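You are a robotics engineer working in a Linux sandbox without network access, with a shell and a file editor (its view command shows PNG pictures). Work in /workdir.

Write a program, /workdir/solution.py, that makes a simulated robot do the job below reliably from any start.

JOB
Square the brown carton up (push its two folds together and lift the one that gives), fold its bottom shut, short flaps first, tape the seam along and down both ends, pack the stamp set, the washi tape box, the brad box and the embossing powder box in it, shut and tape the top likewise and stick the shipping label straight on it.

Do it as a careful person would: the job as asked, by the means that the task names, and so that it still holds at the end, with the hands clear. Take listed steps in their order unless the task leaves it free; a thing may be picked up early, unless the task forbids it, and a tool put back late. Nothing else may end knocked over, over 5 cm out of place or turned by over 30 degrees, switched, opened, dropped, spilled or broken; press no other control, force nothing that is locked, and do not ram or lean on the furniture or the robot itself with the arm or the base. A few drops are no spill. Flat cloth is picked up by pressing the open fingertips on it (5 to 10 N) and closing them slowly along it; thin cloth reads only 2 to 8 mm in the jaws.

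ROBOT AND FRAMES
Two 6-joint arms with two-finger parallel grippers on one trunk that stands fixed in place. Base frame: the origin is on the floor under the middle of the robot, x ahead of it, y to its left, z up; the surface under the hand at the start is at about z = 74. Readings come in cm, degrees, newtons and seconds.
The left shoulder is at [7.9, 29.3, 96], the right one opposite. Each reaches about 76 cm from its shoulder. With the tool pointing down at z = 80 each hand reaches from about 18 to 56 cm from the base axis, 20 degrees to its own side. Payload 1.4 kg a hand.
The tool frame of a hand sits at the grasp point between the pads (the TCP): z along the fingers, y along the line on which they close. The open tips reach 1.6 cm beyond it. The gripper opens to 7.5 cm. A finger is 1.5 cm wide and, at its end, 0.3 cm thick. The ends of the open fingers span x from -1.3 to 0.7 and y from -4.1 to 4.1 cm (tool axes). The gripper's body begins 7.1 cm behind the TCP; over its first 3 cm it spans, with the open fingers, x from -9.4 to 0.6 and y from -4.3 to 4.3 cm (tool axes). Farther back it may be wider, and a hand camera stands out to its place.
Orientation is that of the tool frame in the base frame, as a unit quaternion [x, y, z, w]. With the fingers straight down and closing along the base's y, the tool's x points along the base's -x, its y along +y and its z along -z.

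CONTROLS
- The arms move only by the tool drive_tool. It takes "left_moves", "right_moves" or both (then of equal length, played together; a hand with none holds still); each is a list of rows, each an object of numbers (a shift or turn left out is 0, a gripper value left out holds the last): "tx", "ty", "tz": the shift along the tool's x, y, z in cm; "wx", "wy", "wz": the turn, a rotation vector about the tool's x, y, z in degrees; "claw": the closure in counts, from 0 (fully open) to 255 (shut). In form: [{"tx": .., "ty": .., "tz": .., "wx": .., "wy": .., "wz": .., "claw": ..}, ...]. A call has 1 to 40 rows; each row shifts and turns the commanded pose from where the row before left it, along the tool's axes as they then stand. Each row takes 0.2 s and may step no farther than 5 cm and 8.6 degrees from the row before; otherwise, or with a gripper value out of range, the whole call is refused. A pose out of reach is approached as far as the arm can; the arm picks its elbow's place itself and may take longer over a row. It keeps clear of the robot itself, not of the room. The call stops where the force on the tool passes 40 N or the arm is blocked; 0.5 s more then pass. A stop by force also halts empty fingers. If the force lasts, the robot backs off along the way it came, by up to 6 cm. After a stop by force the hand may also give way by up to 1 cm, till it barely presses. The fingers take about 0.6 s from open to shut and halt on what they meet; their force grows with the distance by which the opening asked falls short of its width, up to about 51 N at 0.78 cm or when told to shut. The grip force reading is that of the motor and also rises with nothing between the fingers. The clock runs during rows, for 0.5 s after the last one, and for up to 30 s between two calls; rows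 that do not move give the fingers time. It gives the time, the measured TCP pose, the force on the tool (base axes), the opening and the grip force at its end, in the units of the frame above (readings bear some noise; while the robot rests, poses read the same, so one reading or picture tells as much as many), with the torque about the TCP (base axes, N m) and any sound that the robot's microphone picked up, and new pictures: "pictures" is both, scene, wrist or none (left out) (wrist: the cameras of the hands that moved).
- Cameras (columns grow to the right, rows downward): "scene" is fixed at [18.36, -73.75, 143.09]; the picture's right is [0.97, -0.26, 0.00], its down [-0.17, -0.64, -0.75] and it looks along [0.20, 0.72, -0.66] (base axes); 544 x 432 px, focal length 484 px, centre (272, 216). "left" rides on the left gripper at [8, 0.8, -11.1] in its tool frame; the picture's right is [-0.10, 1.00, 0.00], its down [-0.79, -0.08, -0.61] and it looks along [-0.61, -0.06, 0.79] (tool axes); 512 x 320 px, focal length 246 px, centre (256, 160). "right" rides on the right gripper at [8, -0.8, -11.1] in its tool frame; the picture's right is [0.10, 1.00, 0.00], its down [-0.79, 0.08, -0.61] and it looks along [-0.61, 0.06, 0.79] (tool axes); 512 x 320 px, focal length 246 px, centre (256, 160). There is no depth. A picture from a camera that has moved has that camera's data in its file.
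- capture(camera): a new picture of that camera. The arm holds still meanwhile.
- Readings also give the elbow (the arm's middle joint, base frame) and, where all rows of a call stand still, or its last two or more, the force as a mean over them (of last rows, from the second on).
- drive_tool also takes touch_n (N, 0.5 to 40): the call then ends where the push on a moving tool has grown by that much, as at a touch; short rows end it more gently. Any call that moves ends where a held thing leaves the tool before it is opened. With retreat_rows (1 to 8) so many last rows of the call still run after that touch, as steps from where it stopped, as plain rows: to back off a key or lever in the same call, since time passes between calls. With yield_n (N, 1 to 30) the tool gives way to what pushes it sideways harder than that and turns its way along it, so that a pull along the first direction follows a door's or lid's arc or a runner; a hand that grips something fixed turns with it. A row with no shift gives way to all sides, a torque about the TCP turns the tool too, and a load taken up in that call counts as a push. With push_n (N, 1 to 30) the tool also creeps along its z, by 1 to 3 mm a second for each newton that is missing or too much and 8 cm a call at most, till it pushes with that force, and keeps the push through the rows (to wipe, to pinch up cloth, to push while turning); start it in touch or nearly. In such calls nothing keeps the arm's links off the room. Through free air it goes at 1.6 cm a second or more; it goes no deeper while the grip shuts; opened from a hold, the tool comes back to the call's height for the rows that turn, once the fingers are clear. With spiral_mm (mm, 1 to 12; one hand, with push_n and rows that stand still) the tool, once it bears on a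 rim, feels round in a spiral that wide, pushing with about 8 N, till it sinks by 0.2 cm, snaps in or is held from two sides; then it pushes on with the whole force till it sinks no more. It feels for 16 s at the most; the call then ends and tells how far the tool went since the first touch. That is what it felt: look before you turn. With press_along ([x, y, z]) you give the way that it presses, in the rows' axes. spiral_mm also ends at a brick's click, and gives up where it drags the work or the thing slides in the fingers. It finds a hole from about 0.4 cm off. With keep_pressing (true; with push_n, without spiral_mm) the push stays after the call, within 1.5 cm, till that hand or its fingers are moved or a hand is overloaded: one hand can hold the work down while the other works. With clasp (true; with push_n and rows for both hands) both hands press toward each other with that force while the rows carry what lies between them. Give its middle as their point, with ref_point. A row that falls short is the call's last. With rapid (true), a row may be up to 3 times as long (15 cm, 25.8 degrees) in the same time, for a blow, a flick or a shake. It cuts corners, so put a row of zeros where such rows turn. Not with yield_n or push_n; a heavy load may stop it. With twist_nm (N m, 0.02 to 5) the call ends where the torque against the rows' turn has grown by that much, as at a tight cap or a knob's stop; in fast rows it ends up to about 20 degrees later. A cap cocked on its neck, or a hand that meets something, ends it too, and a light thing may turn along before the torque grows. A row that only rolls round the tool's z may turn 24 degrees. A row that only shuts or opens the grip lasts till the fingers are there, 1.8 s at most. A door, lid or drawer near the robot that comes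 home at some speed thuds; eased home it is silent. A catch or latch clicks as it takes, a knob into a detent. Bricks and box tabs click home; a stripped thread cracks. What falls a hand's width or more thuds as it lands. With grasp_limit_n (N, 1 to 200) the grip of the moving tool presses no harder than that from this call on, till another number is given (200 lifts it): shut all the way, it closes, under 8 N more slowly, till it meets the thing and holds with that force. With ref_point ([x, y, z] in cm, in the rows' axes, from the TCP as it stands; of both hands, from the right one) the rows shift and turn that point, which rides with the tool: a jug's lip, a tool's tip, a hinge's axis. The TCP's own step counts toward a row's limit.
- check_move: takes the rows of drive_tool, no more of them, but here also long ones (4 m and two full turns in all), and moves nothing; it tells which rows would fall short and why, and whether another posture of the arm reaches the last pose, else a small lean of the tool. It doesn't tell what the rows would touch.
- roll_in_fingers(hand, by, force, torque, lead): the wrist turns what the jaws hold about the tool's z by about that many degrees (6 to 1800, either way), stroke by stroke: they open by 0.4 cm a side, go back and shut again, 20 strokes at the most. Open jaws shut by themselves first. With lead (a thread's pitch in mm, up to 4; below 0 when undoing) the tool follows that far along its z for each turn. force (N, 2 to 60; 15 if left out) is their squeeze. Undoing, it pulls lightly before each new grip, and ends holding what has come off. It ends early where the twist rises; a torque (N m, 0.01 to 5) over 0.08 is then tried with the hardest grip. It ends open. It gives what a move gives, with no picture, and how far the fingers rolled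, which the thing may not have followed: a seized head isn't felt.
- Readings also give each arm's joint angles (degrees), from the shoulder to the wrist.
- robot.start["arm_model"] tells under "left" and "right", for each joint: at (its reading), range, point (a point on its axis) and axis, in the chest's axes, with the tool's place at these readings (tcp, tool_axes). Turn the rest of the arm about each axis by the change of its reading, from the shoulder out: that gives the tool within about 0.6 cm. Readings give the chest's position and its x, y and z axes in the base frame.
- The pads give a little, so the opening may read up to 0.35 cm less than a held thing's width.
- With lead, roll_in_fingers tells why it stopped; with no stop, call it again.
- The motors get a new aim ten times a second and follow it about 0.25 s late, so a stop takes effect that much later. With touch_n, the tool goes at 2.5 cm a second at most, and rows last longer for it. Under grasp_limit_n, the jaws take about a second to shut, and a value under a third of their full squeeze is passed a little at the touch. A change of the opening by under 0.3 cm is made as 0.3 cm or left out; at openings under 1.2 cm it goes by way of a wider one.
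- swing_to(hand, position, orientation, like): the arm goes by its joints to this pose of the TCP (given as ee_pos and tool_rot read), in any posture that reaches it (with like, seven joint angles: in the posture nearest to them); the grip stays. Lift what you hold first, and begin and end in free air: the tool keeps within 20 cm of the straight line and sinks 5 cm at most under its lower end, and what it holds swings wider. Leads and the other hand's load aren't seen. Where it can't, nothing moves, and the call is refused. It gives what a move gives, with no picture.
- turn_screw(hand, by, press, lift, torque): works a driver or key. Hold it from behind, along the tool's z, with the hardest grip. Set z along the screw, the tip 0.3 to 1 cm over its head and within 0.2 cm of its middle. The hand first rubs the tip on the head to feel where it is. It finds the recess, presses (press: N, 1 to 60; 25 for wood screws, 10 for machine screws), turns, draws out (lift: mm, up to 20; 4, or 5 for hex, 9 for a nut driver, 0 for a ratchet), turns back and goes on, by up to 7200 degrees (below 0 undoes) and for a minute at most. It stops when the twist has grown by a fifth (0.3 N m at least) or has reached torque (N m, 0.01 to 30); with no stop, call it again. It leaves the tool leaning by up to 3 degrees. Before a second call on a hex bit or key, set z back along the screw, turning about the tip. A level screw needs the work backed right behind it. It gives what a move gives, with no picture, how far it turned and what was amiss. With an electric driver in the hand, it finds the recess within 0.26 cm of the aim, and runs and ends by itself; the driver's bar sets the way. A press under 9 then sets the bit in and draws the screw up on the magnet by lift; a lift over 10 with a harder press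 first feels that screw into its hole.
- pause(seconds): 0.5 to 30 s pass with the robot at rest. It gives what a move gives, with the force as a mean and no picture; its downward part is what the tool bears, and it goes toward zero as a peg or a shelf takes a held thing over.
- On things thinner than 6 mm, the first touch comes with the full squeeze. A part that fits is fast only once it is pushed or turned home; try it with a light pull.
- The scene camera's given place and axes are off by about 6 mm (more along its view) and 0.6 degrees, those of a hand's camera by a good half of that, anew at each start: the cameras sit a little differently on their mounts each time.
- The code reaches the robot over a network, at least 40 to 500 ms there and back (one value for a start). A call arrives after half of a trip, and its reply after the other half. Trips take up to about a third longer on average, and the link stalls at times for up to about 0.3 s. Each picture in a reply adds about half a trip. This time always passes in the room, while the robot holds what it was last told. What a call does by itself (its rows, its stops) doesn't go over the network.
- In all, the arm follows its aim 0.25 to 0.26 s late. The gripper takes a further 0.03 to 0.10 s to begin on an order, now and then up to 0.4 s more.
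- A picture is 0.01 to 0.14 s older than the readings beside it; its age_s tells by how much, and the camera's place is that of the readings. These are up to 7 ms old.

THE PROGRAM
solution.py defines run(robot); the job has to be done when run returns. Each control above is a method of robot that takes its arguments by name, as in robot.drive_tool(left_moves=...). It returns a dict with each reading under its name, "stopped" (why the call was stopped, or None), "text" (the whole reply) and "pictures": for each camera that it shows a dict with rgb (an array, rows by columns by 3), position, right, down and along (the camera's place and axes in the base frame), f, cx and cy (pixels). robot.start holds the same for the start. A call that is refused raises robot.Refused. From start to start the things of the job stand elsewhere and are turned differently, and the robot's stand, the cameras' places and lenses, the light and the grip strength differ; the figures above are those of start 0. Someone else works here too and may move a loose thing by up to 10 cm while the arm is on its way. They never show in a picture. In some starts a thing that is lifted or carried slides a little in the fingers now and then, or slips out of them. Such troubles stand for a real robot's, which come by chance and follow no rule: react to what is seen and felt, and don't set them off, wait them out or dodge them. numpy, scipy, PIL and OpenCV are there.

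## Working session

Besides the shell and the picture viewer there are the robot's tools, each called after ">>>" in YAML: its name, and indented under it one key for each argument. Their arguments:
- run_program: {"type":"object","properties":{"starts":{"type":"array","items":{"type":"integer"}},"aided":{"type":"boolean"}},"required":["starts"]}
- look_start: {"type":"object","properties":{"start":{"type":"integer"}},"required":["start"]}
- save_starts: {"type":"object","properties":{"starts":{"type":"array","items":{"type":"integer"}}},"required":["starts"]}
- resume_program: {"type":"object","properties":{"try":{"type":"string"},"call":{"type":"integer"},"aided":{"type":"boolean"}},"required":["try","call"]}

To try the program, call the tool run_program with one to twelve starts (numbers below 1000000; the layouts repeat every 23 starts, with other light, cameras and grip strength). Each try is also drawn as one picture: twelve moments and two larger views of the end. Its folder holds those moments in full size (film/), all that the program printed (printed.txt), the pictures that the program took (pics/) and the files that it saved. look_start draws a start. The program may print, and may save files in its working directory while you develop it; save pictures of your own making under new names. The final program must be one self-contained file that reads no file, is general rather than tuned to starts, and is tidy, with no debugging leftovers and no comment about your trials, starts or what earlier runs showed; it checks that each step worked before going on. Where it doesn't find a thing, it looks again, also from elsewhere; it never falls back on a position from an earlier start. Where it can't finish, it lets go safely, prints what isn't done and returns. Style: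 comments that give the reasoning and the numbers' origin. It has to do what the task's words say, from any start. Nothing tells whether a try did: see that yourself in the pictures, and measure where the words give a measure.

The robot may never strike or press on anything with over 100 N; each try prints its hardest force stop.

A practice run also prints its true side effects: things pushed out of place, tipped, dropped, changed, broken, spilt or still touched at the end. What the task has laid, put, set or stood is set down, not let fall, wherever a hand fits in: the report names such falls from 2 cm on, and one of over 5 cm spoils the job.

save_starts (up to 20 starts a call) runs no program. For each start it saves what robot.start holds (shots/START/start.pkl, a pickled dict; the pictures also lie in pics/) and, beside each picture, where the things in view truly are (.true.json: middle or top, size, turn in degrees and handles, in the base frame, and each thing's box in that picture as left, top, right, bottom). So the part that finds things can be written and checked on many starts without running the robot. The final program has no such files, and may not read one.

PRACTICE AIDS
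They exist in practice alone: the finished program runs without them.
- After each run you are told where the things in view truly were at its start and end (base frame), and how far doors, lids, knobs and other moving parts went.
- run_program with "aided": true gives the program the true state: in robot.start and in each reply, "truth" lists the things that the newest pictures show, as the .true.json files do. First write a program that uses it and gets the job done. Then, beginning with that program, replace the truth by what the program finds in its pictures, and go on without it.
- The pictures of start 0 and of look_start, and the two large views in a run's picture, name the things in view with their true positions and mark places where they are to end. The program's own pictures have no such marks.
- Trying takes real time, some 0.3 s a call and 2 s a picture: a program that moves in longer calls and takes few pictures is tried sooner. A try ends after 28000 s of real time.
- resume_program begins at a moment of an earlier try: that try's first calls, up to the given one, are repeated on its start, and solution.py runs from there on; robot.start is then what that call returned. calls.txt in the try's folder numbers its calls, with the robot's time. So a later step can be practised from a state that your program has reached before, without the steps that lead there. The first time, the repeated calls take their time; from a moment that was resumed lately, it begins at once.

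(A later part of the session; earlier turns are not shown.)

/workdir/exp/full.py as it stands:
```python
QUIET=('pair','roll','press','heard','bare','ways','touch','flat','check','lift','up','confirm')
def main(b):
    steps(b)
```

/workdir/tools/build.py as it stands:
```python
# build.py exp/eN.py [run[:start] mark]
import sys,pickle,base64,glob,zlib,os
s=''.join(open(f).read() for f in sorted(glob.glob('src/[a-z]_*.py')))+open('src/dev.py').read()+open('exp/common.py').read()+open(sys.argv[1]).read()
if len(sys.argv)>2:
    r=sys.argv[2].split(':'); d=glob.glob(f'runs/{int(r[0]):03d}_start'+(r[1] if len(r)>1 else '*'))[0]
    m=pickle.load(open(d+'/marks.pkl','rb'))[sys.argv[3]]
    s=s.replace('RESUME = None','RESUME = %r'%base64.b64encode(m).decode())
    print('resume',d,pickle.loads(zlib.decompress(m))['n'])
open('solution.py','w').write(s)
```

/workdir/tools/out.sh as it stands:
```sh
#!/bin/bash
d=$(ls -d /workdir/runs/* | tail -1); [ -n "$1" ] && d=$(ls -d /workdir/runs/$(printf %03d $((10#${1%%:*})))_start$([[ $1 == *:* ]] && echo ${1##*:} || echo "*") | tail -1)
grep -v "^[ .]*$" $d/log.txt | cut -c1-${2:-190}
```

```bash
cd /workdir && cat src/h_pack.py; (export OMP_NUM_THREADS=1 OPENBLAS_NUM_THREADS=1; SHOW=bring,pull timeout 500 python tools/world.py all square 2>&1 | tail -40 | cut -c1-170)
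```

```text
# --------------------------------------------------------------------- packing

# For each box: its place in the carton with the hand's lean to the robot, and the grip (pitch, and how far off its
# middle). These leave the most room between the hand, the walls and the boxes before it, and keep the wrist's motor
# off the far long flap. The low boxes go under one short flap and the other end stays empty, so both can bend deep.
SLOTS = dict(zip(GOODS, (((3.2, -5.6, 18), (10, 2)), ((-2.6, 2.4, -8), (-6, -1.6)),
                         ((-2.4, -6.3, 0), (12, 1.6)), ((3.3, 2.8, 15), (-3, -2.1)))))


class PackWork(TapeWork):
    def __init__(self, robot):
        super().__init__(robot)
        self.lifted = []  # the boxes that have been held over the carton
        self.label_stage = "on the feeder"

    @staticmethod
    def box_aim(thing, p, R, way):
        """The fingers 1.9 cm deep on the box's long sides; the jaws straighten a box that lies askew in them."""
        pitch, along, turned = way
        I = R @ Rz(turned)
        return Aim(p + R @ V(along * np.sign(cos(turned)), 0, thing.height - 0.3), I @ Ry(pitch) @ DOWN, O)

    def rate_grip(self, arm, thing, place, way):
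        aim = self.box_aim(thing, *thing.on_table(place), way)
        return self.rate(arm, [aim, backed(aim, 3), backed(aim, 10), aim.moved(7 * Z)], self.obstacles(thing)[1:], (), 6.8)

    def slot_aims(self, carton, thing):
        """From above the flaps down to the floor."""
        (x, y, tilt), grip = SLOTS[thing.name]
        length, width, height = thing.solids[0][1]
        z = CARD - HEIGHT / 2 + height / 2 * cos(tilt) + width / 2 * abs(sin(tilt))
        return [self.box_aim(thing, carton.p + carton.R @ V(x * across, y * along, z + up), carton.R @ Ry(-lean) @ Rz(90), (*grip, 0))
                for across, along, up, lean in ((0.1, 0.7, 17.5, 22), (0.2, 0.85, 11, 4 + tilt / 3), (1, 1, 5, tilt), (1, 1, 0, tilt))]

    def rate_packing(self, carton):
        """Best where the right hand reaches in and a hand's width is left between the carton and the boxes."""
        goods = [self.things[name] for name in GOODS]
        aims = [aim for thing in goods for aim in self.slot_aims(carton, thing)]
        waiting = [box for thing in goods if thing.p is not None for box in thing.boxes()]
        return min(self.rate(self.right, aims, self.obstacles(self.carton)[1:], (), 5),
                   max(clearance(carton.balls(), waiting) / 4 - 0.5, 0.1))

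    def pick(self, arm, thing, way):
        self.seize(arm, thing, lambda place: self.box_aim(thing, *thing.on_table(place), way), 6.8, thing.solids[0][1][1])
        p, R = arm.aim.pose()
        arm.cargo = np.c_[(thing.boxes()[0].corners() - p) @ R, np.full(8, 0.3)]
        self.put_back = functools.partial(self.set_down, arm, thing, arm.aim, thing.place())
        self.move({arm: arm.aim.moved(7 * Z)})

    def set_down(self, arm, thing, aim, place):
        if arm.width > 1.5:
            self.go({arm: aim.moved(7 * Z)}, but=[thing])
            self.move({arm: aim.moved(1.5 * Z)})
            self.settle(arm)
            self.move({arm: aim.moved(-0.3 * Z)}, step=0.6)
            thing.p, thing.R = thing.on_table(place)
        self.let_go(arm, 6.5)

    def plan_direct(self, thing, place):
        ways = [(*SLOTS[thing.name][1], turned) for turned in (0, 180)]
        return best(ways, lambda way: self.rate_grip(self.right, thing, place, way), 3)

    def grips(self, thing, place):
        """The good ways for either hand to take a box, each with its rating."""
        arms = [arm for arm in self.arms if norm((place - shoulder(arm.sign))[:2]) < 68]
        grips = [(arm, (-pitch, 0, turned + skew)) for skew in (0, 15, -15, 28, -28) for pitch in (0, 15, 30, -15, 45, -30)
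                 for turned in (0, 180) for arm in arms]
        for arm, way in grips:
            rating = self.rate_grip(arm, thing, place, way) - abs(wrap(way[2], 180)) / 25
            if rating > -0.3:
                yield arm, way, rating

    def relay(self, thing):
        """Set a box down where the right hand can take it the way it has to go in; False if there is no way to."""
        start, boxes = thing.place(), self.obstacles(thing)[1:] + STAND
        grips = sorted(self.grips(thing, start), key=lambda g: -min(g[2], 2.5))[:8]
        spots = [V(x, y, TABLE + 2) for x in np.arange(self.near_edge + 5, 58, 2.5) for y in np.arange(-44, start[1] + 12, 2.5)]
        spots = [p for p in spots if grips and clearance(V(*p, 6)[None], boxes) > 0]
        spots.sort(key=lambda p: norm(p[:2] - start[:2]))
        goals = [place for p in spots for place in (V(*p[:2], yaw) for yaw in range(-90, 90, 30))
                 if self.plan_direct(thing, place)[1] > 2]

        def rate(option):
            (arm, way, rating), goal, turned = option
            return min(rating + 1, self.rate_grip(arm, thing, goal, (way[0], 0, turned)))

        option, rating = best(itertools.product(grips, goals, (0, 180)), rate, 2.2)
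        self.note("relay", thing, start, len(goals), len(grips), option and (option[0][0].side, option[0][1:], option[1:]), rating)
        if rating < 0:
            return False
        (arm, way, _), goal, turned = option
        self.park(self.other(arm))
        self.pick(arm, thing, way)
        self.set_down(arm, thing, self.box_aim(thing, *thing.on_table(goal), (way[0], 0, turned)), goal)
        return True

    @staticmethod
    def pull_aim(arm, thing, shift, way, share, up=0.0, force=0.0):
        """The back of the shut fingertips on a box's top, near its trailing edge so that it does not tip."""
        pitch, swing, roll = way
        room = np.array(thing.solids[0][1][:2]) / 2 - 1.2
        p = thing.p + thing.height * Z - unit(shift) * (room / (np.abs(unit(shift) @ thing.R)[:2] + 1e-6)).min()
        out = Rz(math.degrees(math.atan2(*(thing.p - shoulder(arm.sign))[1::-1])) + swing)
        return Aim(p + share * shift + up * Z, out @ Ry(-pitch) @ Rz(roll) @ DOWN, TIP,
                   force * (0.5 * min(share, 1) * unit(shift) - Z))

    def rate_spot(self, thing, place):
        """By the best grip there; a place that is only nearer to the middle of the hands' reach is worth a little, too."""
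        nearer = (norm(thing.p[:2] - (35, -5)) - norm(place[:2] - (35, -5))) / 20
        return max(nearer, best(self.grips(thing, place), lambda grip: grip[2], 2.5)[1])

    def make_room(self):
        """Slide the box that is nearest to the carton farther off."""
        balls = self.carton.balls()

        def gap(thing, place):
            return clearance(balls, [Box(*thing.on_table(place), thing.solids[0][1])])

        goods = [self.things[name] for name in GOODS if self.things[name].p is not None]
        if goods:
            thing = min(goods, key=lambda thing: gap(thing, thing.place()))
            self.watch(thing, self.left)
            self.pull(thing, lambda place: min(self.rate_spot(thing, place), (gap(thing, place) - gap(thing, thing.place())) / 3))

    def pull(self, thing, worth):
        """Slide a box under a fingertip to a place that is worth more."""
        start, boxes = thing.place(), self.obstacles(thing)[1:]
        corners = np.c_[thing.boxes()[0].corners(), np.zeros(8)]
        gap = min(1, clearance(corners, boxes) - 0.2)

        def hand(option):
            shift, arm, way = option
            return self.rate(arm, [self.pull_aim(arm, thing, shift, way, *key) for key in ((0, 0, 4), (1, 0, 4), (0, 6), (1, 6))], boxes)

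        def plan(shift):
            goal = start + shift
            if goal[0] < self.near_edge + 5 or min(clearance(corners + k * V(*shift, 0), boxes) for k in (0.3, 0.6, 1)) < gap:
                return None, -9
            ways = itertools.product([shift], self.arms, itertools.product((25, 40, 55, 65), (0, 30, -30), (90, -90)))
            option, rating = best(ways, hand, 2.5)
            return option, min(rating, worth(goal)) if rating > 0 else rating

        shifts = [Rz(angle) @ V(far, 0, 0) for far in (6, 10, 14) for angle in (180, 150, 210, 120, 240, 90, 270, 60, 300, 30, 330, 0)]
        option, rating = best(map(plan, shifts), lambda plan: plan[1], 2.2)[0]
        self.note("pull", thing, start, option and (option[0], option[1].side, option[2]), rating)
        if rating < 0:
            raise Trouble("the %s is out of reach" % thing.name)
        shift, arm, way = option

        def aim(*key):
            return self.pull_aim(arm, thing, shift, way, *key)

        self.park(self.other(arm))
        self.go({arm: aim(0, 6)}, {arm: 0})
        self.confirm(thing, arm)
        self.move({arm: aim(0, 1.5)})
        self.settle(arm)
        self.move({arm: [aim(0), aim(0, 0, 4), aim(0.2, 0, 4), aim(1, 0, 4), aim(1)]}, step=0.7)
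        self.move({arm: aim(1, 6)})
        thing.p = thing.p + shift

    def fetch(self, thing):
        """Get a box into the right hand."""
        for _ in range(6):
            self.watch(thing, min(self.arms, key=lambda a: norm(shoulder(a.sign) - thing.p)))
            way, rating = self.plan_direct(thing, thing.place())
            if rating > 0.8:
                self.park(self.left)
                return self.pick(self.right, thing, way)
            if not self.relay(thing):
                self.pull(thing, functools.partial(self.rate_spot, thing))
        raise Trouble("the right hand cannot take the " + thing.name)

    def lower(self, thing):
        """Set the box on the carton's floor; if it lands on a neighbour or a flap, try a little beside."""
        arm = self.right
        self.go({arm: self.slot_aims(self.carton, thing)[0]}, but=[thing])
        self.watch_carton(arm, views=self.look(arm))
        carton = self.carton
        above, entry, hover, floor = aims = self.slot_aims(carton, thing)
        if self.rate(arm, aims, self.obstacles(carton, thing)[1:], (), 5) < -0.5:
            raise Trouble("the carton is not where it was")
        self.lifted.append(thing)
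        self.move({arm: above})
        self.settle(arm)
        self.move({arm: entry}, step=1.2)
        for aside in np.sign(SLOTS[thing.name][0][0]) * V(0, 0.6, -0.6, 1.1):
            self.move({arm: hover.moved(aside * carton.R[:, 0])}, step=1.2)
            self.settle(arm, within=0.3)
            self.move({arm: floor.moved(aside * carton.R[:, 0])}, step=0.8)
            self.note("slot", thing, carton.R.T @ (arm.point() - arm.aim.p))
            if arm.point()[2] < floor.p[2] + 1.2:
                break
        else:
            self.move({arm: [hover, entry, above]}, step=1.5)
            raise Trouble("the %s does not go down" % thing.name)
        arm.cargo, self.put_back = NOTHING, None
        self.grip({arm: arm.width + 1.1})
        self.move({arm: [hover, entry, above]}, step=1.5)

    def in_carton(self, thing):
        """Whether a third of the box's top, at least, shows through the carton's opening."""
        carton = self.carton
        grid = np.array(list(itertools.product(np.arange(-6.5, 7, 0.5), np.arange(-9.5, 10, 0.5), [3 - HEIGHT / 2])))
        points = carton.p + grid @ carton.R.T
        for attempt in range(4):
            for view in self.peer(self.right, points[::40], 28, 42, lean=0.25) if attempt else self.look(self.right):
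                shown = view.shows(thing.name, points) & ~carton.hides(view.eye[0], points, -1)
                self.note("inside", thing, shown.sum() / 4)
                if shown.sum() / 4 > 10:
                    return True
        return False

    def pack(self, thing):
        self.know_carton()
        if thing not in self.lifted or not self.in_carton(thing):
            self.bring(self.rate_packing, (15, 5, 25), V(40, -20), 0)
            self.fetch(thing)
            self.lower(thing)
            if not self.in_carton(thing):
                raise Trouble("the %s is not in the carton" % thing.name)
        thing.p = None

    def close_up(self):
        """Slide the tall boxes up to the low ones under a fingertip, so that a short flap can pass them."""
        self.know_carton()
        arm, carton = self.right, self.carton
        for name in list(GOODS)[:0:-2]:
            x, y, tilt = SLOTS[name][0]

            def aim(slid, up, force=0):
                p = V(x, y + 0.3 - slid, CARD - HEIGHT / 2 + GOODS[name][2] + up)
                return Aim(carton.p + carton.R @ p, carton.R @ Ry(-tilt) @ Rz(90) @ Ry(5 * slid - 13) @ DOWN, TIP,
                           -force * carton.R @ V(0, 0.5 * (slid > 0), 1))

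            above, entry = self.slot_aims(carton, self.things[name])[:2]
            self.go({arm: above}, {arm: 0})
            self.check_carton()
            self.move({arm: [entry, aim(0, 3)]}, step=1.5)
            self.settle(arm)
            self.move({arm: [aim(0, 0), aim(0, 0, 3), aim(2, 0, 3)]}, step=0.5)
            self.note("slid", carton.R.T @ (arm.point() - arm.aim.p))
            self.move({arm: [aim(1.8, 0), aim(1.8, 3), entry, above]}, step=1.5)
        self.watched = []

    # ------------------------------------------------------------------ labelling

    @staticmethod
    def label_aim(p, R, x, z, pitch):
        """The fingers one above the other, pointing along the label."""
        return Aim(p + R @ V(x, 0, z), R @ Ry(-pitch) @ Rz(-90) @ DOWN, O)

    def laying_aims(self, carton):
        """The label hangs from the fingers, so its far end lands first and the hand backs away as it sinks."""
        top, R = carton.p + (HEIGHT / 2 + CARD) * Z, carton.R @ Rz(-90)
        return [self.label_aim(top, R, x, z, 55) for x, z in ((-2.5, 13), (-2.5, 9), (-3, 7), (-4, 5), (-5, 3), (-5.5, 1.6))]

    @staticmethod
    def dab_aim(carton, x, y, up=0.0, force=0.0):
        return Aim(carton.p + carton.R @ V(x, y, HEIGHT / 2 + CARD + up), carton.R @ Ry(-28) @ Rx(10) @ DOWN, TIP, -force * Z)

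    def rate_labelling(self, carton):
        boxes, aims = self.obstacles(self.carton), self.laying_aims(carton)
        return min(self.rate(self.left, aims[::5] + [aims[-1].moved(4 * carton.R[:, 1])], boxes),
                   self.rate(self.right, [self.dab_aim(carton, *key) for key in ((0, -12, 6), (2.5, 4.5), (-2.5, -4.5))], boxes))

    def peel_label(self):
        """Pinch the edge that stands off the feeder, and draw the label off its backing."""
        left, label = self.left, self.label
        self.watch(label, left)

        def pinch(back, up=0.0):
            R = label.R if label.R[0, 0] > 0 else label.R @ Rz(180)
            return self.label_aim(label.p, R, -5.7 - back, 0.4 + up, 62)

        self.go({left: pinch(7, 3.5)}, {left: 3})
        if self.look(left)[0].shows("white", label.p + (CUBE * (9, 6, 0)) @ label.R.T).mean() < 0.5:
            raise Trouble("the label is not where it was")
        self.move({left: pinch(3, 0.6)})
        self.settle(left)
        self.move({left: pinch(0)}, step=0.8)
        self.settle(left)
        self.grip({left: 0})
        self.move({left: [pinch(3, 1.5), pinch(8, 5), pinch(12, 12)]}, step=0.8)
        self.note("peeled", left.width)
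        self.label_stage = "in the hand"
        left.cargo = np.array([(0, 0, z, 4) for z in (4, 8)], float)

    def lay_label(self):
        """It sticks to the lower finger too, so the right hand pins it while the left one lets go."""
        left, right, carton = self.left, self.right, self.carton
        aims = self.laying_aims(carton)
        self.go({left: aims[0].moved(3 * Z), right: self.dab_aim(carton, 0, -14, 6)}, {right: 0}, pace=0.6)
        self.check_carton()
        left.cargo = NOTHING
        self.move({left: aims[0]})
        self.settle(left)
        self.note("hanging")
        self.move({left: aims[1:]}, step=0.7)
        self.note("laid")
        self.move({right: [self.dab_aim(carton, 0, 0, *key) for key in ((4,), (0,), (0, 10))]}, step=1)
        self.grip({left: 1.2})
        self.label_stage = "on the carton"
        self.move({left: [aims[-1].moved(4 * carton.R[:, 1]), aims[-1].moved(8 * carton.R[:, 1] + 5 * Z)]}, step=0.8)
        self.move({right: [self.dab_aim(carton, 0, 0), self.dab_aim(carton, 0, 0, 3)]})
        self.park(left)

    def stick_label(self):
        if self.label_stage == "on the feeder":
            self.bring(self.rate_labelling, (25, 15, 35), V(40, -14))
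            self.peel_label()
        if self.label_stage == "in the hand":
            self.watched or self.watch_carton(self.right)
            self.lay_label()
        # Wiping would drag the carton along, so the label is dabbed down.
        for x, y in ((0, 4.3), (2.3, 4.3), (2.3, -4.3), (-2.3, -4.3), (-2.3, 4.3)):
            self.move({self.right: [self.dab_aim(self.carton, x, y, *key) for key in ((3,), (0,), (0, 7), (0,), (3,))]}, step=1.5)
        self.park(self.right)
0 ok 2s calls 38 rows 307 pics 14 | drag C(38,-18,-10)
1 ok 1s calls 27 rows 262 pics 9 | 
2 ok 2s calls 38 rows 321 pics 14 | drag C(32,-18,0)
3 ok 4s calls 49 rows 417 pics 17 | AGAIN no room at the carton's folds | pull brad  [45.0, -2.9, 77.0] ([5.2, 3.0, 0.0] left (25 0 -90)) 1.9 | drag C(34,-14,-0)
4 ok 1s calls 27 rows 251 pics 9 | 
5 ok 2s calls 38 rows 309 pics 14 | drag C(36,-28,-0)
6 ok 1s calls 27 rows 253 pics 9 | 
7 ok 1s calls 27 rows 259 pics 9 | 
8 ok 2s calls 38 rows 307 pics 14 | drag C(40,-26,-10)
9 ok 2s calls 38 rows 322 pics 14 | drag C(42,-26,-0)
10 ok 1s calls 27 rows 251 pics 9 | 
11 ok 1s calls 27 rows 277 pics 9 | 
12 ok 1s calls 27 rows 256 pics 9 | 
13 ok 1s calls 27 rows 259 pics 9 | 
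14 ok 1s calls 27 rows 262 pics 9 | !!margin right 0.6 square_up.square.move | !!margin right 0.6 peer.go.travel
15 ok 1s calls 27 rows 246 pics 9 | 
16 ok 1s calls 27 rows 255 pics 9 | 
17 ok 1s calls 27 rows 277 pics 9 | 
18 ok 1s calls 27 rows 265 pics 9 | 
19 ok 2s calls 38 rows 319 pics 14 | drag C(38,-24,-0)
20 ok 1s calls 27 rows 258 pics 9 | 
21 ok 1s calls 27 rows 263 pics 9 | 
22 ok 1s calls 27 rows 253 pics 9 | 
```

```bash
cd /workdir && rm -rf bak/src_099 && cp -r src bak/src_099 && (export OMP_NUM_THREADS=1 OPENBLAS_NUM_THREADS=1; SHOW=bring,pull nohup python tools/world.py all > /tmp/world.txt 2>&1 &) ; python tools/build.py exp/full.py; nproc
```

```text
2
```

>>> run_program:
  starts: [13,2,15,5]
  aided: true

```text
start 13: the program ran to its end; ended at 1300 s after 545 calls; force stops 0; side effects: none; picture: runs/100_start13/film.png
truly, at the start (base frame, cm): brown carton middle [36.8, -6.3, 74.2], turned -91.0 degrees; stamp set middle [31.6, 10.8, 75.5], turned -42.0 degrees; brown carton inside top [32.6, -6.2, 81.3], turned -91.0 degrees; washi tape box middle [28.4, 20.3, 75.9], turned 1.0 degrees; brad box middle [46.5, 8.0, 75.2], turned 86.0 degrees; embossing powder box middle [46.3, 18.0, 75.7], turned 12.0 degrees; shipping label middle [56.2, 17.2, 81.5], turned -87.0 degrees; brown carton left bottom flap middle [28.9, -3.1, 74.8], turned to 0.0 degrees (shut 90.0, open 0.0); brown carton front bottom flap middle [28.4, -6.1, 74.2], turned to 0.0 degrees (shut 90.0, open 0.0); brown carton back bottom flap middle [28.1, -20.1, 75.1], turned to 0.0 degrees (shut 90.0, open 0.0); brown carton left wall middle [36.9, -3.3, 74.8], turned to 2.0 degrees (shut 90.0, open 0.0); brown carton right bottom flap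 middle [28.4, -23.1, 74.4], turned to -0.0 degrees (shut 90.0, open 0.0); brown carton back wall middle [36.5, -20.3, 75.1], turned to 178.0 degrees (shut 90.0, open 0.0); brown carton right wall middle [36.4, -23.3, 74.4], turned to 2.0 degrees (shut 90.0, open 0.0); brown carton left top flap middle [44.9, -3.5, 74.8], turned to 0.0 degrees (shut 90.0, open 0.0); brown carton front top flap middle [45.2, -6.5, 74.2], turned to 0.0 degrees (shut 90.0, open 0.0)
truly, at the end (base frame, cm): brown carton middle [42.5, -20.0, 85.9], turned -43.0 degrees; stamp set middle [31.6, 10.8, 75.5], turned -42.0 degrees; brown carton inside top [47.4, -14.7, 90.1], turned -43.0 degrees; washi tape box middle [28.4, 20.3, 75.9], turned 1.0 degrees; brad box middle [38.2, 11.1, 75.2], turned 87.0 degrees; embossing powder box middle [46.3, 18.0, 75.7], turned 12.0 degrees; shipping label middle [56.2, 17.2, 81.5], turned -87.0 degrees; brown carton left bottom flap middle [42.6, -10.4, 89.9], turned to 96.0 degrees (shut 90.0, open 0.0); brown carton left wall middle [40.1, -7.9, 85.9], turned to 88.5 degrees (shut 90.0, open 0.0); brown carton back bottom flap middle [50.1, -12.3, 90.7], turned to 90.7 degrees (shut 90.0, open 0.0); brown carton front bottom flap middle [44.9, -17.4, 90.7], turned to 90.6 degrees (shut 90.0, open 0.0); brown carton back wall middle [52.5, -9.7, 85.9], turned to 91.5 degrees (shut 90.0, open 0.0); brown carton right bottom flap middle [52.5, -19.3, 89.7], turned to 99.6 degrees (shut 90.0, open 0.0); brown carton left top flap middle [40.1, -8.0, 77.9], turned to 1.0 degrees (shut 90.0, open 0.0); brown carton back top flap middle [52.5, -9.8, 77.5], turned to 1.5 degrees (shut 90.0, open 0.0); brown carton right wall middle [55.0, -21.8, 85.9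], turned to 88.5 degrees (shut 90.0, open 0.0)
truly, parts that move: brown carton left bottom flap turns from 90 (shut) to 0 (open) degrees: 0 at the start, 0 to 158 on the way, 96 at the end; brown carton front bottom flap turns from 90 (shut) to 0 (open) degrees: 0 at the start, -1.4 to 90.7 on the way, 90.6 at the end; brown carton back bottom flap turns from 90 (shut) to 0 (open) degrees: 0 at the start, -0.8 to 90.8 on the way, 90.7 at the end; brown carton left wall turns from 90 (shut) to 0 (open) degrees: 2 at the start, 2 to 135 on the way, 88.5 at the end; brown carton right bottom flap turns from 90 (shut) to 0 (open) degrees: -0 at the start, -0 to 164.3 on the way, 99.6 at the end; brown carton back wall turns from 90 (shut) to 0 (open) degrees: 178 at the start, 45 to 178 on the way, 91.5 at the end; brown carton right wall turns from 90 (shut) to 0 (open) degrees: 2 at the start, 2 to 135 on the way, 88.5 at the end; brown carton left top flap turns from 90 (shut) to 0 (open) degrees: 0 at the start, 0 to 1.4 on the way, 1 at the end
recover in taped1 # 339
recover in taped1 # 412
recover in over # 483
recover in over # 502
recover in over # 522
FAILED 7 he hands have room")
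<run_path>.NoRoom: no place for the carton where the hands have room

start 2: the program ran to its end; ended at 1857 s after 847 calls; force stops 0; side effects: none; picture: runs/100_start2/film.png
truly, at the start (base frame, cm): stamp set middle [29.1, 4.6, 75.5], turned 161.0 degrees; brown carton inside top [25.3, -15.5, 81.3], turned -68.0 degrees; washi tape box middle [23.1, 16.6, 75.9], turned -5.0 degrees; brad box middle [41.5, 8.3, 75.2], turned -69.0 degrees; embossing powder box middle [49.5, -10.8, 75.7], turned -55.0 degrees; shipping label middle [53.1, 12.2, 81.5], turned -93.0 degrees; brown carton back wall middle [34.5, -26.9, 75.1], turned to 178.0 degrees (shut 90.0, open 0.0); brown carton back top flap middle [42.2, -23.7, 75.1], turned to 0.0 degrees (shut 90.0, open 0.0); brown carton back bottom flap middle [26.7, -30.1, 75.1], turned to 0.0 degrees (shut 90.0, open 0.0); brown carton left wall middle [28.0, -11.1, 74.8], turned to 2.0 degrees (shut 90.0, open 0.0); brown carton front top flap middle [36.9, -10.7, 74.2], turned to 0.0 degrees (shut 90.0, open 0.0); brown carton left top flap middle [35.4, -8.1, 74.8], turned to 0.0 degrees (shut 90.0, open 0.0); brown carton front bottom flap middle [21.4, -17.1, 74.2], turned to 0.0 degrees (shut 90.0, open 0.0); brown carton left bottom flap middle [20.6, -14.2, 74.8], turned to 0.0 degrees (shut 90.0, open 0.0); red tape gun middle [37.4, -46.9, 76.9], turned 10.0 degrees; carton leaflet middle [65.8, -18.4, 87.3], turned -91.0 degrees
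truly, at the end (base frame, cm): brown carton middle [50.2, -20.5, 79.0], turned -63.0 degrees; shipping label middle [43.5, -24.8, 84.0], turned -154.0 degrees; label feeder middle [55.7, 12.0, 77.7], turned -93.0 degrees
truly, parts that move: brown carton back wall turns from 90 (shut) to 0 (open) degrees: 178 at the start, 45 to 178 on the way, 91.6 at the end; brown carton back top flap turns from 90 (shut) to 0 (open) degrees: 0 at the start, -0.7 to 90.4 on the way, 90.2 at the end; brown carton back bottom flap turns from 90 (shut) to 0 (open) degrees: 0 at the start, -1.9 to 90.7 on the way, 90 at the end; brown carton left wall turns from 90 (shut) to 0 (open) degrees: 2 at the start, 2 to 135 on the way, 88.4 at the end; brown carton front top flap turns from 90 (shut) to 0 (open) degrees: 0 at the start, -3.8 to 90.4 on the way, 90.3 at the end; brown carton left top flap turns from 90 (shut) to 0 (open) degrees: 0 at the start, -51.9 to 157.2 on the way, 95.3 at the end; brown carton front bottom flap turns from 90 (shut) to 0 (open) degrees: 0 at the start, -1.9 to 90.6 on the way, 90 at the end; brown carton left bottom flap turns from 90 (shut) to 0 (open) degrees: 0 at the start, 0 to 157.9 on the way, 89.7 at the end
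recover in washi # 476

start 15: the program ran to its end; ended at 1863 s after 971 calls; force stops 2, the hardest at 40 N; side effects: none; picture: runs/100_start15/film.png
truly, at the start (base frame, cm): brown carton middle [47.5, -0.7, 74.2], turned -90.0 degrees; stamp set middle [43.6, 15.5, 75.5], turned 111.0 degrees; brown carton inside top [43.3, -0.7, 81.3], turned -90.0 degrees; washi tape box middle [35.9, 25.4, 75.9], turned 179.0 degrees; brad box middle [66.9, 7.2, 75.2], turned 60.0 degrees; embossing powder box middle [46.1, 27.5, 75.7], turned 161.0 degrees; shipping label middle [66.0, 21.3, 81.5], turned -90.0 degrees; brown carton back bottom flap middle [39.1, -14.7, 75.1], turned to 0.0 degrees (shut 90.0, open 0.0); brown carton front bottom flap middle [39.1, -0.7, 74.2], turned to 0.0 degrees (shut 90.0, open 0.0); brown carton back wall middle [47.5, -14.7, 75.1], turned to 178.0 degrees (shut 90.0, open 0.0); brown carton left bottom flap middle [39.5, 2.3, 74.8], turned to 0.0 degrees (shut 90.0, open 0.0); brown carton left wall middle [47.5, 2.3, 74.8], turned to 2.0 degrees (shut 90.0, open 0.0); brown carton back top flap middle [55.9, -14.7, 75.1], turned to 0.0 degrees (shut 90.0, open 0.0); brown carton front top flap middle [55.9, -0.7, 74.2], turned to 0.0 degrees (shut 90.0, open 0.0); brown carton left top flap middle [55.5, 2.3, 74.8], turned to 0.0 degrees (shut 90.0, open 0.0); red tape gun middle [52.4, -36.8, 76.9], turned 10.0 degrees
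truly, at the end (base frame, cm): shipping label middle [66.0, 21.3, 81.5], turned -90.0 degrees; brown carton back top flap middle [40.7, -23.8, 86.0], turned to 52.6 degrees (shut 90.0, open 0.0); brown carton back wall middle [38.3, -25.3, 79.0], turned to 91.8 degrees (shut 90.0, open 0.0); brown carton right top flap middle [47.7, -26.9, 83.5], turned to 88.2 degrees (shut 90.0, open 0.0); label feeder middle [68.6, 21.3, 77.7], turned -90.0 degrees; brown carton right wall middle [49.7, -29.9, 79.0], turned to 88.2 degrees (shut 90.0, open 0.0); brown carton left top flap middle [40.7, -15.7, 83.1], turned to 94.7 degrees (shut 90.0, open 0.0); brown carton front top flap middle [47.7, -18.8, 86.0], turned to 52.7 degrees (shut 90.0, open 0.0); red tape gun middle [52.3, -47.6, 76.9], turned 34.0 degrees; brown carton right bottom flap middle [47.7, -26.9, 74.5], turned to 89.7 degrees (shut 90.0, open 0.0); folded purple t-shirt middle [45.3, -67.5, 75.0], turned -93.0 degrees; folded purple t-shirt middle [46.8, -68.8, 77.0], turned -87.0 degrees
truly, parts that move: brown carton back bottom flap turns from 90 (shut) to 0 (open) degrees: 0 at the start, -2.8 to 90.6 on the way, 90 at the end; brown carton front bottom flap turns from 90 (shut) to 0 (open) degrees: 0 at the start, -1.5 to 90.6 on the way, 90 at the end; brown carton back wall turns from 90 (shut) to 0 (open) degrees: 178 at the start, 45 to 178 on the way, 91.8 at the end; brown carton left bottom flap turns from 90 (shut) to 0 (open) degrees: 0 at the start, 0 to 157.4 on the way, 89.7 at the end; brown carton left wall turns from 90 (shut) to 0 (open) degrees: 2 at the start, 2 to 135 on the way, 88.2 at the end; brown carton back top flap turns from 90 (shut) to 0 (open) degrees: 0 at the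 start, -0.4 to 90.4 on the way, 52.6 at the end; brown carton front top flap turns from 90 (shut) to 0 (open) degrees: 0 at the start, -1.2 to 90.4 on the way, 52.7 at the end; brown carton left top flap turns from 90 (shut) to 0 (open) degrees: 0 at the start, -52.2 to 155.8 on the way, 94.7 at the end
recover in square # 81
recover in taped1 # 344
recover in embos # 677
recover in taped2 # 917
recover in taped2 # 949
recover in taped2 # 968
FAILED 15                   ^^^^^^^^^^^^^^^^^^^^^^^^^^^^^^^^^^^^^^^
RuntimeError: too many failures

start 5: the program ran to its end; ended at 1954 s after 932 calls; force stops 0; side effects: none; picture: runs/100_start5/film.png
truly, at the start (base frame, cm): brown carton middle [42.5, -20.8, 74.2], turned -90.0 degrees; stamp set middle [40.9, -5.5, 75.5], turned 5.0 degrees; brown carton inside top [38.3, -20.8, 81.3], turned -90.0 degrees; washi tape box middle [37.2, 6.5, 75.9], turned 82.0 degrees; brad box middle [60.1, -11.7, 75.2], turned 122.0 degrees; embossing powder box middle [51.8, 6.2, 75.7], turned 171.0 degrees; shipping label middle [61.0, 1.2, 81.5], turned -90.0 degrees; brown carton back bottom flap middle [34.1, -34.7, 75.1], turned to 0.0 degrees (shut 90.0, open 0.0); brown carton back wall middle [42.5, -34.7, 75.1], turned to 178.0 degrees (shut 90.0, open 0.0); brown carton front bottom flap middle [34.1, -20.8, 74.2], turned to 0.0 degrees (shut 90.0, open 0.0); brown carton left bottom flap middle [34.5, -17.7, 74.8], turned to 0.0 degrees (shut 90.0, open 0.0); brown carton left wall middle [42.5, -17.7, 74.8], turned to 2.0 degrees (shut 90.0, open 0.0); brown carton back top flap middle [50.9, -34.7, 75.1], turned to 0.0 degrees (shut 90.0, open 0.0); brown carton front top flap middle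 [50.9, -20.8, 74.2], turned to 0.0 degrees (shut 90.0, open 0.0); brown carton left top flap middle [50.5, -17.7, 74.8], turned to 0.0 degrees (shut 90.0, open 0.0); red tape gun middle [47.4, -56.9, 76.9], turned 10.0 degrees
truly, at the end (base frame, cm): brown carton middle [48.9, -18.0, 79.0], turned -58.0 degrees; shipping label middle [42.7, -22.4, 84.0], turned -148.0 degrees; brown carton back top flap middle [39.9, -24.0, 83.8], turned to 90.3 degrees (shut 90.0, open 0.0); brown carton back wall middle [36.9, -25.9, 79.0], turned to 91.3 degrees (shut 90.0, open 0.0); brown carton right top flap middle [46.3, -27.6, 83.4], turned to 90.6 degrees (shut 90.0, open 0.0); brown carton left top flap middle [39.4, -16.3, 83.1], turned to 95.5 degrees (shut 90.0, open 0.0); brown carton front top flap middle [45.8, -19.9, 83.8], turned to 90.4 degrees (shut 90.0, open 0.0); brown carton right wall middle [48.3, -30.6, 79.0], turned to 88.7 degrees (shut 90.0, open 0.0); brown carton left wall middle [37.4, -13.4, 79.0], turned to 88.7 degrees (shut 90.0, open 0.0); brown carton left bottom flap middle [39.4, -16.3, 74.5], turned to 89.7 degrees (shut 90.0, open 0.0); brown carton front bottom flap middle [45.8, -19.9, 74.2], turned to 90.0 degrees (shut 90.0, open 0.0); red tape gun middle [46.6, -57.5, 76.9], turned 10.0 degrees
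truly, parts that move: brown carton back bottom flap turns from 90 (shut) to 0 (open) degrees: 0 at the start, -5.4 to 90.8 on the way, 90 at the end; brown carton back wall turns from 90 (shut) to 0 (open) degrees: 178 at the start, 45 to 178 on the way, 91.3 at the end; brown carton front bottom flap turns from 90 (shut) to 0 (open) degrees: 0 at the start, -1.9 to 90.6 on the way, 90 at the end; brown carton left bottom flap turns from 90 (shut) to 0 (open) degrees: 0 at the start, 0 to 156.2 on the way, 89.7 at the end; brown carton left wall turns from 90 (shut) to 0 (open) degrees: 2 at the start, 2 to 135 on the way, 88.7 at the end; brown carton back top flap turns from 90 (shut) to 0 (open) degrees: 0 at the start, 0 to 90.4 on the way, 90.3 at the end; brown carton front top flap turns from 90 (shut) to 0 (open) degrees: 0 at the start, -5.3 to 90.5 on the way, 90.4 at the end; brown carton left top flap turns from 90 (shut) to 0 (open) degrees: 0 at the start, -53.7 to 157.5 on the way, 95.5 at the end
```

```bash
cd /workdir; cat /tmp/world.txt | cut -c1-200 | grep -v "^[0-9]* ok.*| $" | head -30; tools/out.sh 100:13 200 | tail -n +14
```

```text
0 ok 38s calls 493 rows 4349 pics 145 | drag C(38,-18,-10) | bring -2.1 C(40,-14,-5) 2.4 | bring -40.1 C(40,-14,15) 2.7 | bring -1.1 C(42,-18,35) 2.2 | bring -0.4 C(40,-14,-5) 3.4 | bring 0.3 C(38,-22
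1 ok 40s calls 482 rows 4322 pics 140 | bring -1.0 C(42,-16,-5) 2.9 | bring -59.3 C(40,-14,15) 2.7 | bring -1.1 C(42,-18,35) 2.2 | bring -0.4 C(40,-16,-5) 2.9 | bring 0.2 C(40,-24,15) 2.3 | washi 9s |
2 ok 49s calls 484 rows 4384 pics 146 | drag C(32,-18,0) | bring -3.0 C(36,-30,-5) 1.9 | !!room -0.1 upend.carry.move | bring -34.5 C(38,-14,15) 3.0 | bring -2.0 C(42,-20,35) 2.9 | bring -34.5 C(38,-1
3 ok 64s calls 495 rows 4413 pics 144 | AGAIN no room at the carton's folds | pull brad  [45.0, -2.9, 77.0] ([5.2, 3.0, 0.0] left (25 0 -90)) 1.9 | drag C(34,-14,-0) | bring -1.2 C(38,-18,5) 2.5 | bri
4 ok 109s calls 493 rows 4491 pics 141 | bring -34.5 C(46,-18,15) 1.7 | shut1 22s | bring -11.1 C(48,-18,35) 2.1 | taped1 17s | bring -0.6 C(46,-16,-5) 3.9 | bring 0.1 C(46,-26,15) 2.1 | brad  8s | em
5 ok 116s calls 500 rows 4576 pics 148 | drag C(36,-28,-0) | square 11s | up 11s | bring -34.5 C(42,-20,15) 2.5 | shut1 9s | bring -8.9 C(42,-22,35) 3.3 | bring -2.0 C(40,-20,-5) 2.6 | bring 0.1 C(40,
6 ok 110s calls 482 rows 4371 pics 141 | bring -8.6 C(40,-16,-5) 2.5 | bring -44.5 C(40,-14,15) 2.7 | shut1 10s | bring -1.1 C(42,-18,35) 2.2 | taped1 9s | bring -0.4 C(40,-14,-5) 3.4 | bring 0.3 C(40
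7 ok 92s calls 472 rows 4318 pics 135 | bring -34.5 C(40,-14,15) 2.7 | bring -1.1 C(42,-18,35) 2.2 | bring -0.4 C(40,-14,-5) 3.4 | bring 0.1 C(40,-24,15) 2.1 | embos 26s | shut2 13s | bring -4.3 C(42,
8 ok 95s calls 506 rows 4543 pics 152 | drag C(40,-26,-10) | bring -0.1 C(42,-20,-5) 3.2 | bring -13.6 C(42,-20,15) 2.5 | bring -8.9 C(42,-20,35) 2.9 | bring -1.5 C(40,-20,-5) 2.6 | bring 0.1 C(42,-30
9 ok 107s calls 494 rows 4424 pics 146 | drag C(42,-26,-0) | bring -47.0 C(44,-18,15) 2.3 | bring -11.2 C(44,-18,35) 2.7 | taped1 10s | bring -45.7 C(40,-20,-5) 2.6 | over 15s | bring 0.1 C(42,-28,15)
10 ok 87s calls 487 rows 4422 pics 138 | bring -34.5 C(42,-14,15) 3.2 | bring -0.2 C(42,-18,35) 2.2 | bring -0.4 C(40,-14,-5) 3.4 | brad  9s | embos 21s | bring -34.5 C(42,-14,15) 3.5 | shut2 15s | br
11 ok 74s calls 494 rows 4626 pics 147 | bring -2.4 C(40,-16,-5) 2.5 | bring -44.5 C(42,-14,15) 3.2 | bring -0.2 C(42,-18,35) 2.2 | bring -0.4 C(40,-14,-5) 3.4 | bring 0.2 C(42,-26,15) 2.2 | brad  15s
12 ok 70s calls 459 rows 4149 pics 140 | bring 0.6 C(40,-18,-5) 2.4 | bring -49.5 C(40,-16,15) 3.3 | bring -0.9 C(42,-18,35) 2.2 | bring -0.4 C(42,-16,-5) 3.3 | bring 0.3 C(40,-24,15) 2.1 | embos 21s 
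13 ok 80s calls 495 rows 4446 pics 142 | bring -0.7 C(40,-14,-5) 2.4 | bring -40.1 C(40,-14,15) 2.7 | bring -1.1 C(42,-18,35) 2.2 | bring -0.4 C(40,-14,-5) 3.4 | washi 20s | brad  17s | embos 9s | bri
14 ok 72s calls 483 rows 4522 pics 141 | !!margin right 0.6 square_up.square.move | !!margin right 0.6 peer.go.travel | bring -39.6 C(40,-18,15) 3.1 | bring -0.4 C(42,-20,35) 2.9 | bring -1.5 C(40,-18
15 ok 109s calls 493 rows 4442 pics 139 | bring -68.8 C(42,-14,15) 3.2 | bring -0.2 C(42,-18,35) 2.2 | bring -0.4 C(40,-14,-5) 3.4 | stamp 8s | washi 18s | pull brad  [66.9, 7.2, 60.0] ([-8.7, 5.0, 0.
16 ok 101s calls 495 rows 4473 pics 143 | bring -5.3 C(40,-18,-5) 2.4 | bring -49.5 C(42,-14,15) 3.2 | shut1 10s | bring -0.2 C(42,-18,35) 2.2 | taped1 11s | bring -0.4 C(40,-14,-5) 3.4 | over 10s | b
17 ok 65s calls 485 rows 4402 pics 137 | bring -18.8 C(42,-14,15) 3.2 | bring -0.2 C(42,-18,35) 2.2 | bring -0.4 C(40,-14,-5) 3.4 | stamp 8s | washi 9s | embos 14s | bring -34.5 C(42,-14,15) 3.5 | bri
18 ok 39s calls 451 rows 4307 pics 135 | bring -37.3 C(40,-18,15) 3.1 | bring -0.4 C(42,-18,35) 2.2 | bring -0.4 C(40,-18,-5) 2.9 | bring 0.1 C(36,-26,15) 2.1 | bring -0.4 C(42,-22,35) 2.9 | taped2 9s
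19 ok 36s calls 459 rows 4170 pics 136 | drag C(38,-24,-0) | bring -12.1 C(42,-18,35) 2.2 | bring -0.4 C(40,-16,-5) 2.9 | bring 0.1 C(40,-26,15) 2.1 | pull brad  [51.6, 3.4, 120.0] ([-6.0, 0.0, 0.0] l
20 ok 45s calls 487 rows 4370 pics 138 | bring -74.9 C(42,-14,15) 3.2 | bring -0.2 C(42,-18,35) 2.2 | bring -0.4 C(40,-14,-5) 3.4 | bring -34.5 C(42,-14,15) 3.5 | bring -7.4 C(42,-22,35) 2.9
21 ok 40s calls 476 rows 4416 pics 133 | bring -36.6 C(42,-18,35) 2.2 | bring -0.4 C(40,-14,-5) 3.4 | bring -34.5 C(42,-14,15) 3.5 | bring -7.4 C(42,-22,35) 2.9
22 ok 37s calls 492 rows 4424 pics 139 | bring -69.2 C(42,-14,15) 3.2 | bring -0.2 C(42,-18,35) 2.2 | bring -0.4 C(40,-14,-5) 3.4 | pull brad  [67.2, 3.9, 111.0] ([-5.2, -3.0, 0.0] left (40 0 -90)) 0.
#106 carried true(39.9,-13.5,81.5,-4.2) s88 b:0/-0/0/0 t:1/-0/0/0
#113 watch C(40.0,-13.9,-4.9 s90) 0.42 [0.0 0.0 0.0 0.0] true(39.9,-13.6,81.4,-4.2) s88 b:0/-0/0/0 t:1/-0/0/0
#121 clamp 20.8 ((38 45) (47 65)) [0.2 0.1 0.1] [-0.2 0.1 -0.1] 
#122 carried true(30.2,-12.8,87.8,-4.8) s90 b:0/-0/0/0 t:1/-0/0/0
#123 carried true(39.5,-13.7,85.9,-4.8) s90 b:0/-0/0/0 t:1/-0/0/0
#130 watch C(39.9,-13.9,-4.7 s90) 0.46 [0.0 0.0 0.0 0.0] true(39.6,-13.7,85.9,-4.5) s90 b:0/-0/0/0 t:1/-0/0/0
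   real 105 s cpu 29 MARK up 130 t 302.7
#130 bring -36.4 C(40.0,-14.0,15.0 s90) 2.4 
#137 clamp 20.7 ((38 15) (38 15)) [-0.1 0.1 -0.1] [-0.2 0.1 -0.1] 
#138 carried true(39.9,-13.7,86.8,15.1) s90 b:0/-0/0/0 t:1/-0/0/1
#139 carried true(39.9,-13.8,85.9,15.3) s90 b:0/-0/0/0 t:1/-0/0/1
#146 watch C(40.1,-14.0,15.6 s90) 0.44 [0.0 0.0 0.0 0.0] true(39.9,-13.7,85.9,15.7) s90 b:0/-0/0/0 t:1/-0/0/1
#146 flaps [-3.0 0.0 3.0 0.0] true(39.9,-13.7,85.9,15.7) s90 b:0/-0/0/0 t:1/-0/0/1
#197 watch C(40.1,-14.4,15.9 s90) 0.37 [-3.0 54.0 3.0 54.0] true(39.9,-13.9,85.9,16.3) s87 b:56/48/-1/-1 t:1/-0/1/1
#197 flaps [-3.0 54.0 0.0 51.0] true(39.9,-13.9,85.9,16.3) s87 b:56/48/-1/-1 t:1/-0/1/1
#206 shorts [-0.0 0.6 -0.1] [-0.0 -0.5 0.1] true(39.9,-13.8,85.9,16.2) s87 b:157/161/-1/-1 t:1/-0/1/1
#214 watch C(39.6,-14.2,18.2 s90) 0.41 [-3.0 88.0 0.0 88.0] true(39.4,-13.8,85.9,18.6) s89 b:96/100/-1/-1 t:1/-0/1/1
#214 flaps [-3.0 96.0 0.0 99.0] true(39.4,-13.8,85.9,18.6) s89 b:96/100/-1/-1 t:1/-0/1/1
#255 watch C(39.9,-13.7,19.7 s90) 0.4 [54.0 96.0 54.0 99.0] true(39.7,-13.6,85.9,19.6) s87 b:96/100/53/53 t:1/-0/1/1
#255 flaps [51.0 96.0 54.0 99.0] true(39.7,-13.6,85.9,19.6) s87 b:96/100/53/53 t:1/-0/1/1
   real 283 s cpu 70 MARK shut1 255 t 581.2
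#255 bring -1.4 C(46.0,-14.0,42.0 s90) 2.2 
#265 clamp 21.1 ((38 15) (30 60)) [0.1 0.3 -0.4] [0.1 -0.1 0.1] 
#266 carried true(45.7,-13.9,86.8,42.0) s88 b:96/100/53/53 t:1/-0/1/1
#267 carried true(45.6,-13.9,85.9,42.0) s88 b:96/100/53/53 t:1/-0/1/1
#274 watch C(45.9,-14.3,41.4 s90) 0.39 [51.0 96.0 54.0 99.0] true(45.6,-13.9,85.9,42.2) s88 b:96/100/53/53 t:1/-0/1/1
#283 seize tape  2.2 [0.0 -0.0 -0.1] 
#291 watch C(45.9,-14.0,41.1 s90) 0.36 [51.0 96.0 54.0 99.0] true(45.6,-13.9,85.9,42.2) s88 b:96/100/53/53 t:1/-0/1/1
#291 gun 0 2.2 3 lateral error -0.46
   >>#303 ['heard: rip']
   >>#304 ['heard: rip']
   >>#305 ['heard: rip']
   >>#307 ['heard: rip']
   >>#308 ['heard: rip']
   >>#312 ['heard: rip']
   >>#313 ['heard: rip']
   >>#314 ['heard: rip']
   >>#315 ['heard: rip']
   >>#320 ['heard: rip, rip']
   >>#321 ['heard: rip']
   >>#322 ['heard: snap']
#339 watch C(46.4,-14.3,41.8 s90) 0.4 [90.0 96.0 90.0 99.0] true(46.2,-14.1,85.9,43.0) s88 b:96/100/91/90 t:1/-0/0/1
Trying again: there is a gap in the tape
#347 watch C(46.2,-14.3,42.5 s90) 0.35 [90.0 96.0 90.0 99.0] true(46.2,-14.1,85.9,43.0) s88 b:96/100/91/90 t:1/-0/0/2
#355 seize tape  2.2 [0.2 0.1 -0.1] 
#363 watch C(46.6,-14.5,41.2 s90) 0.3 [90.0 96.0 90.0 99.0] true(46.2,-14.1,85.9,43.0) s88 b:96/100/91/90 t:1/-0/0/2
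#363 gun -0.75 2.2 3 lateral error -0.60
   >>#375 ['heard: rip']
   >>#376 ['heard: rip']
   >>#377 ['heard: rip']
   >>#379 ['heard: rip']
   >>#380 ['heard: rip']
   >>#381 ['heard: rip']
   >>#385 ['heard: rip, rip']
   >>#386 ['heard: rip']
   >>#387 ['heard: rip']
   >>#388 ['heard: rip']
   >>#393 ['heard: rip, rip']
   >>#394 ['heard: rip']
   >>#395 ['heard: snap']
#412 watch C(46.7,-15.0,43.0 s90) 0.31 [90.0 96.0 90.0 99.0] true(46.6,-14.4,85.9,44.4) s88 b:96/100/91/91 t:1/-0/-0/2
Trying again: there is a gap in the tape
#420 watch C(46.6,-14.6,44.3 s90) 0.41 [90.0 96.0 90.0 99.0] true(46.6,-14.4,85.9,44.4) s88 b:96/100/91/91 t:1/-0/-0/2
#429 seize tape  2.2 [0.0 0.0 -0.2] 
#437 watch C(46.9,-14.6,44.6 s90) 0.33 [90.0 96.0 90.0 99.0] true(46.6,-14.4,85.9,44.4) s88 b:96/100/91/91 t:1/-0/-0/2
#437 gun -2.1 2.4 3 lateral error -0.54
   >>#449 ['heard: rip']
   >>#450 ['heard: rip']
   >>#452 ['heard: rip']
   >>#453 ['heard: rip']
   >>#454 ['heard: rip, rip']
   >>#455 ['heard: rip']
   >>#459 ['heard: rip']
   >>#460 ['heard: rip']
   >>#461 ['heard: rip']
   >>#462 ['heard: rip']
   >>#466 ['heard: rip']
   >>#467 ['heard: rip']
   >>#468 ['heard: snap']
#483 watch C(47.7,-15.0,46.2 s90) 0.38 [90.0 96.0 90.0 99.0] true(47.5,-14.9,85.9,47.0) s88 b:96/100/91/91 t:1/-0/-0/2
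   real 523 s cpu 110 MARK taped1 483 t 1140.9
   real 0 s cpu 0 MARK flip 483 t 1140.9
#483 bring -115.3 C(38.0,-26.0,-5.0 s90) -0.11 
Trying again: no place for the carton where the hands have room
#489 pull brad  [46.8 7.6 86.9] ([-5.2 3.0 0.0] left (25 0 90)) 0.98 
#502 watch C(47.5,-15.1,47.1 s90) 0.42 [0.0 0.0 0.0 0.0] true(47.5,-14.9,85.9,47.0) s88 b:96/100/91/91 t:1/-0/-0/2
#502 bring -117.8 C(38.0,-26.0,-5.0 s90) -0.11 
Trying again: no place for the carton where the hands have room
#508 pull brad  [41.9 10.5 -95.8] ([6.0 0.0 0.0] left (25 0 90)) 0.11 
#522 watch C(47.5,-15.2,47.0 s90) 0.36 [0.0 0.0 0.0 0.0] true(47.5,-14.9,85.9,47.0) s88 b:96/100/91/91 t:1/-0/-0/2
#522 bring -117.8 C(38.0,-26.0,-5.0 s90) -0.11 
Trying again: no place for the carton where the hands have room
#528 pull brad  [48.0 10.4 -93.9] ([-10.0 0.0 0.0] left (25 30 -90)) 0.22 
#542 watch C(47.6,-14.9,46.2 s90) 0.37 [0.0 0.0 0.0 0.0] true(47.5,-14.9,85.9,47.0) s88 b:96/100/91/91 t:1/-0/-0/2
#542 bring -115.3 C(38.0,-26.0,-5.0 s90) -0.11 
eps
    t=time.time(); c=time.process_time(); b.retry(step,TIMES); b.done+=1; print('   real %.0f s cpu %.0f'%(time.time()-t,time.process_time()-c),end=' '); b.robot.mark(name,b)
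                                          ~~~~~~~^^^^^^^^^^^^
  File "solution.py", line 2504, in retry
    return step()
  File "solution.py", line 1632, in upend
    self.bring(lambda carton: self.plan_tumble(carton, 2)[1], (-5, -15, 5), V(40, -14))
    ~~~~~~~~~~^^^^^^^^^^^^^^^^^^^^^^^^^^^^^^^^^^^^^^^^^^^^^^^^^^^^^^^^^^^^^^^^^^^^^^^^^
  File "solution.py", line 1618, in bring
    raise NoRoom("no place for the carton where the hands have room")
<run_path>.NoRoom: no place for the carton where the hands have room
```

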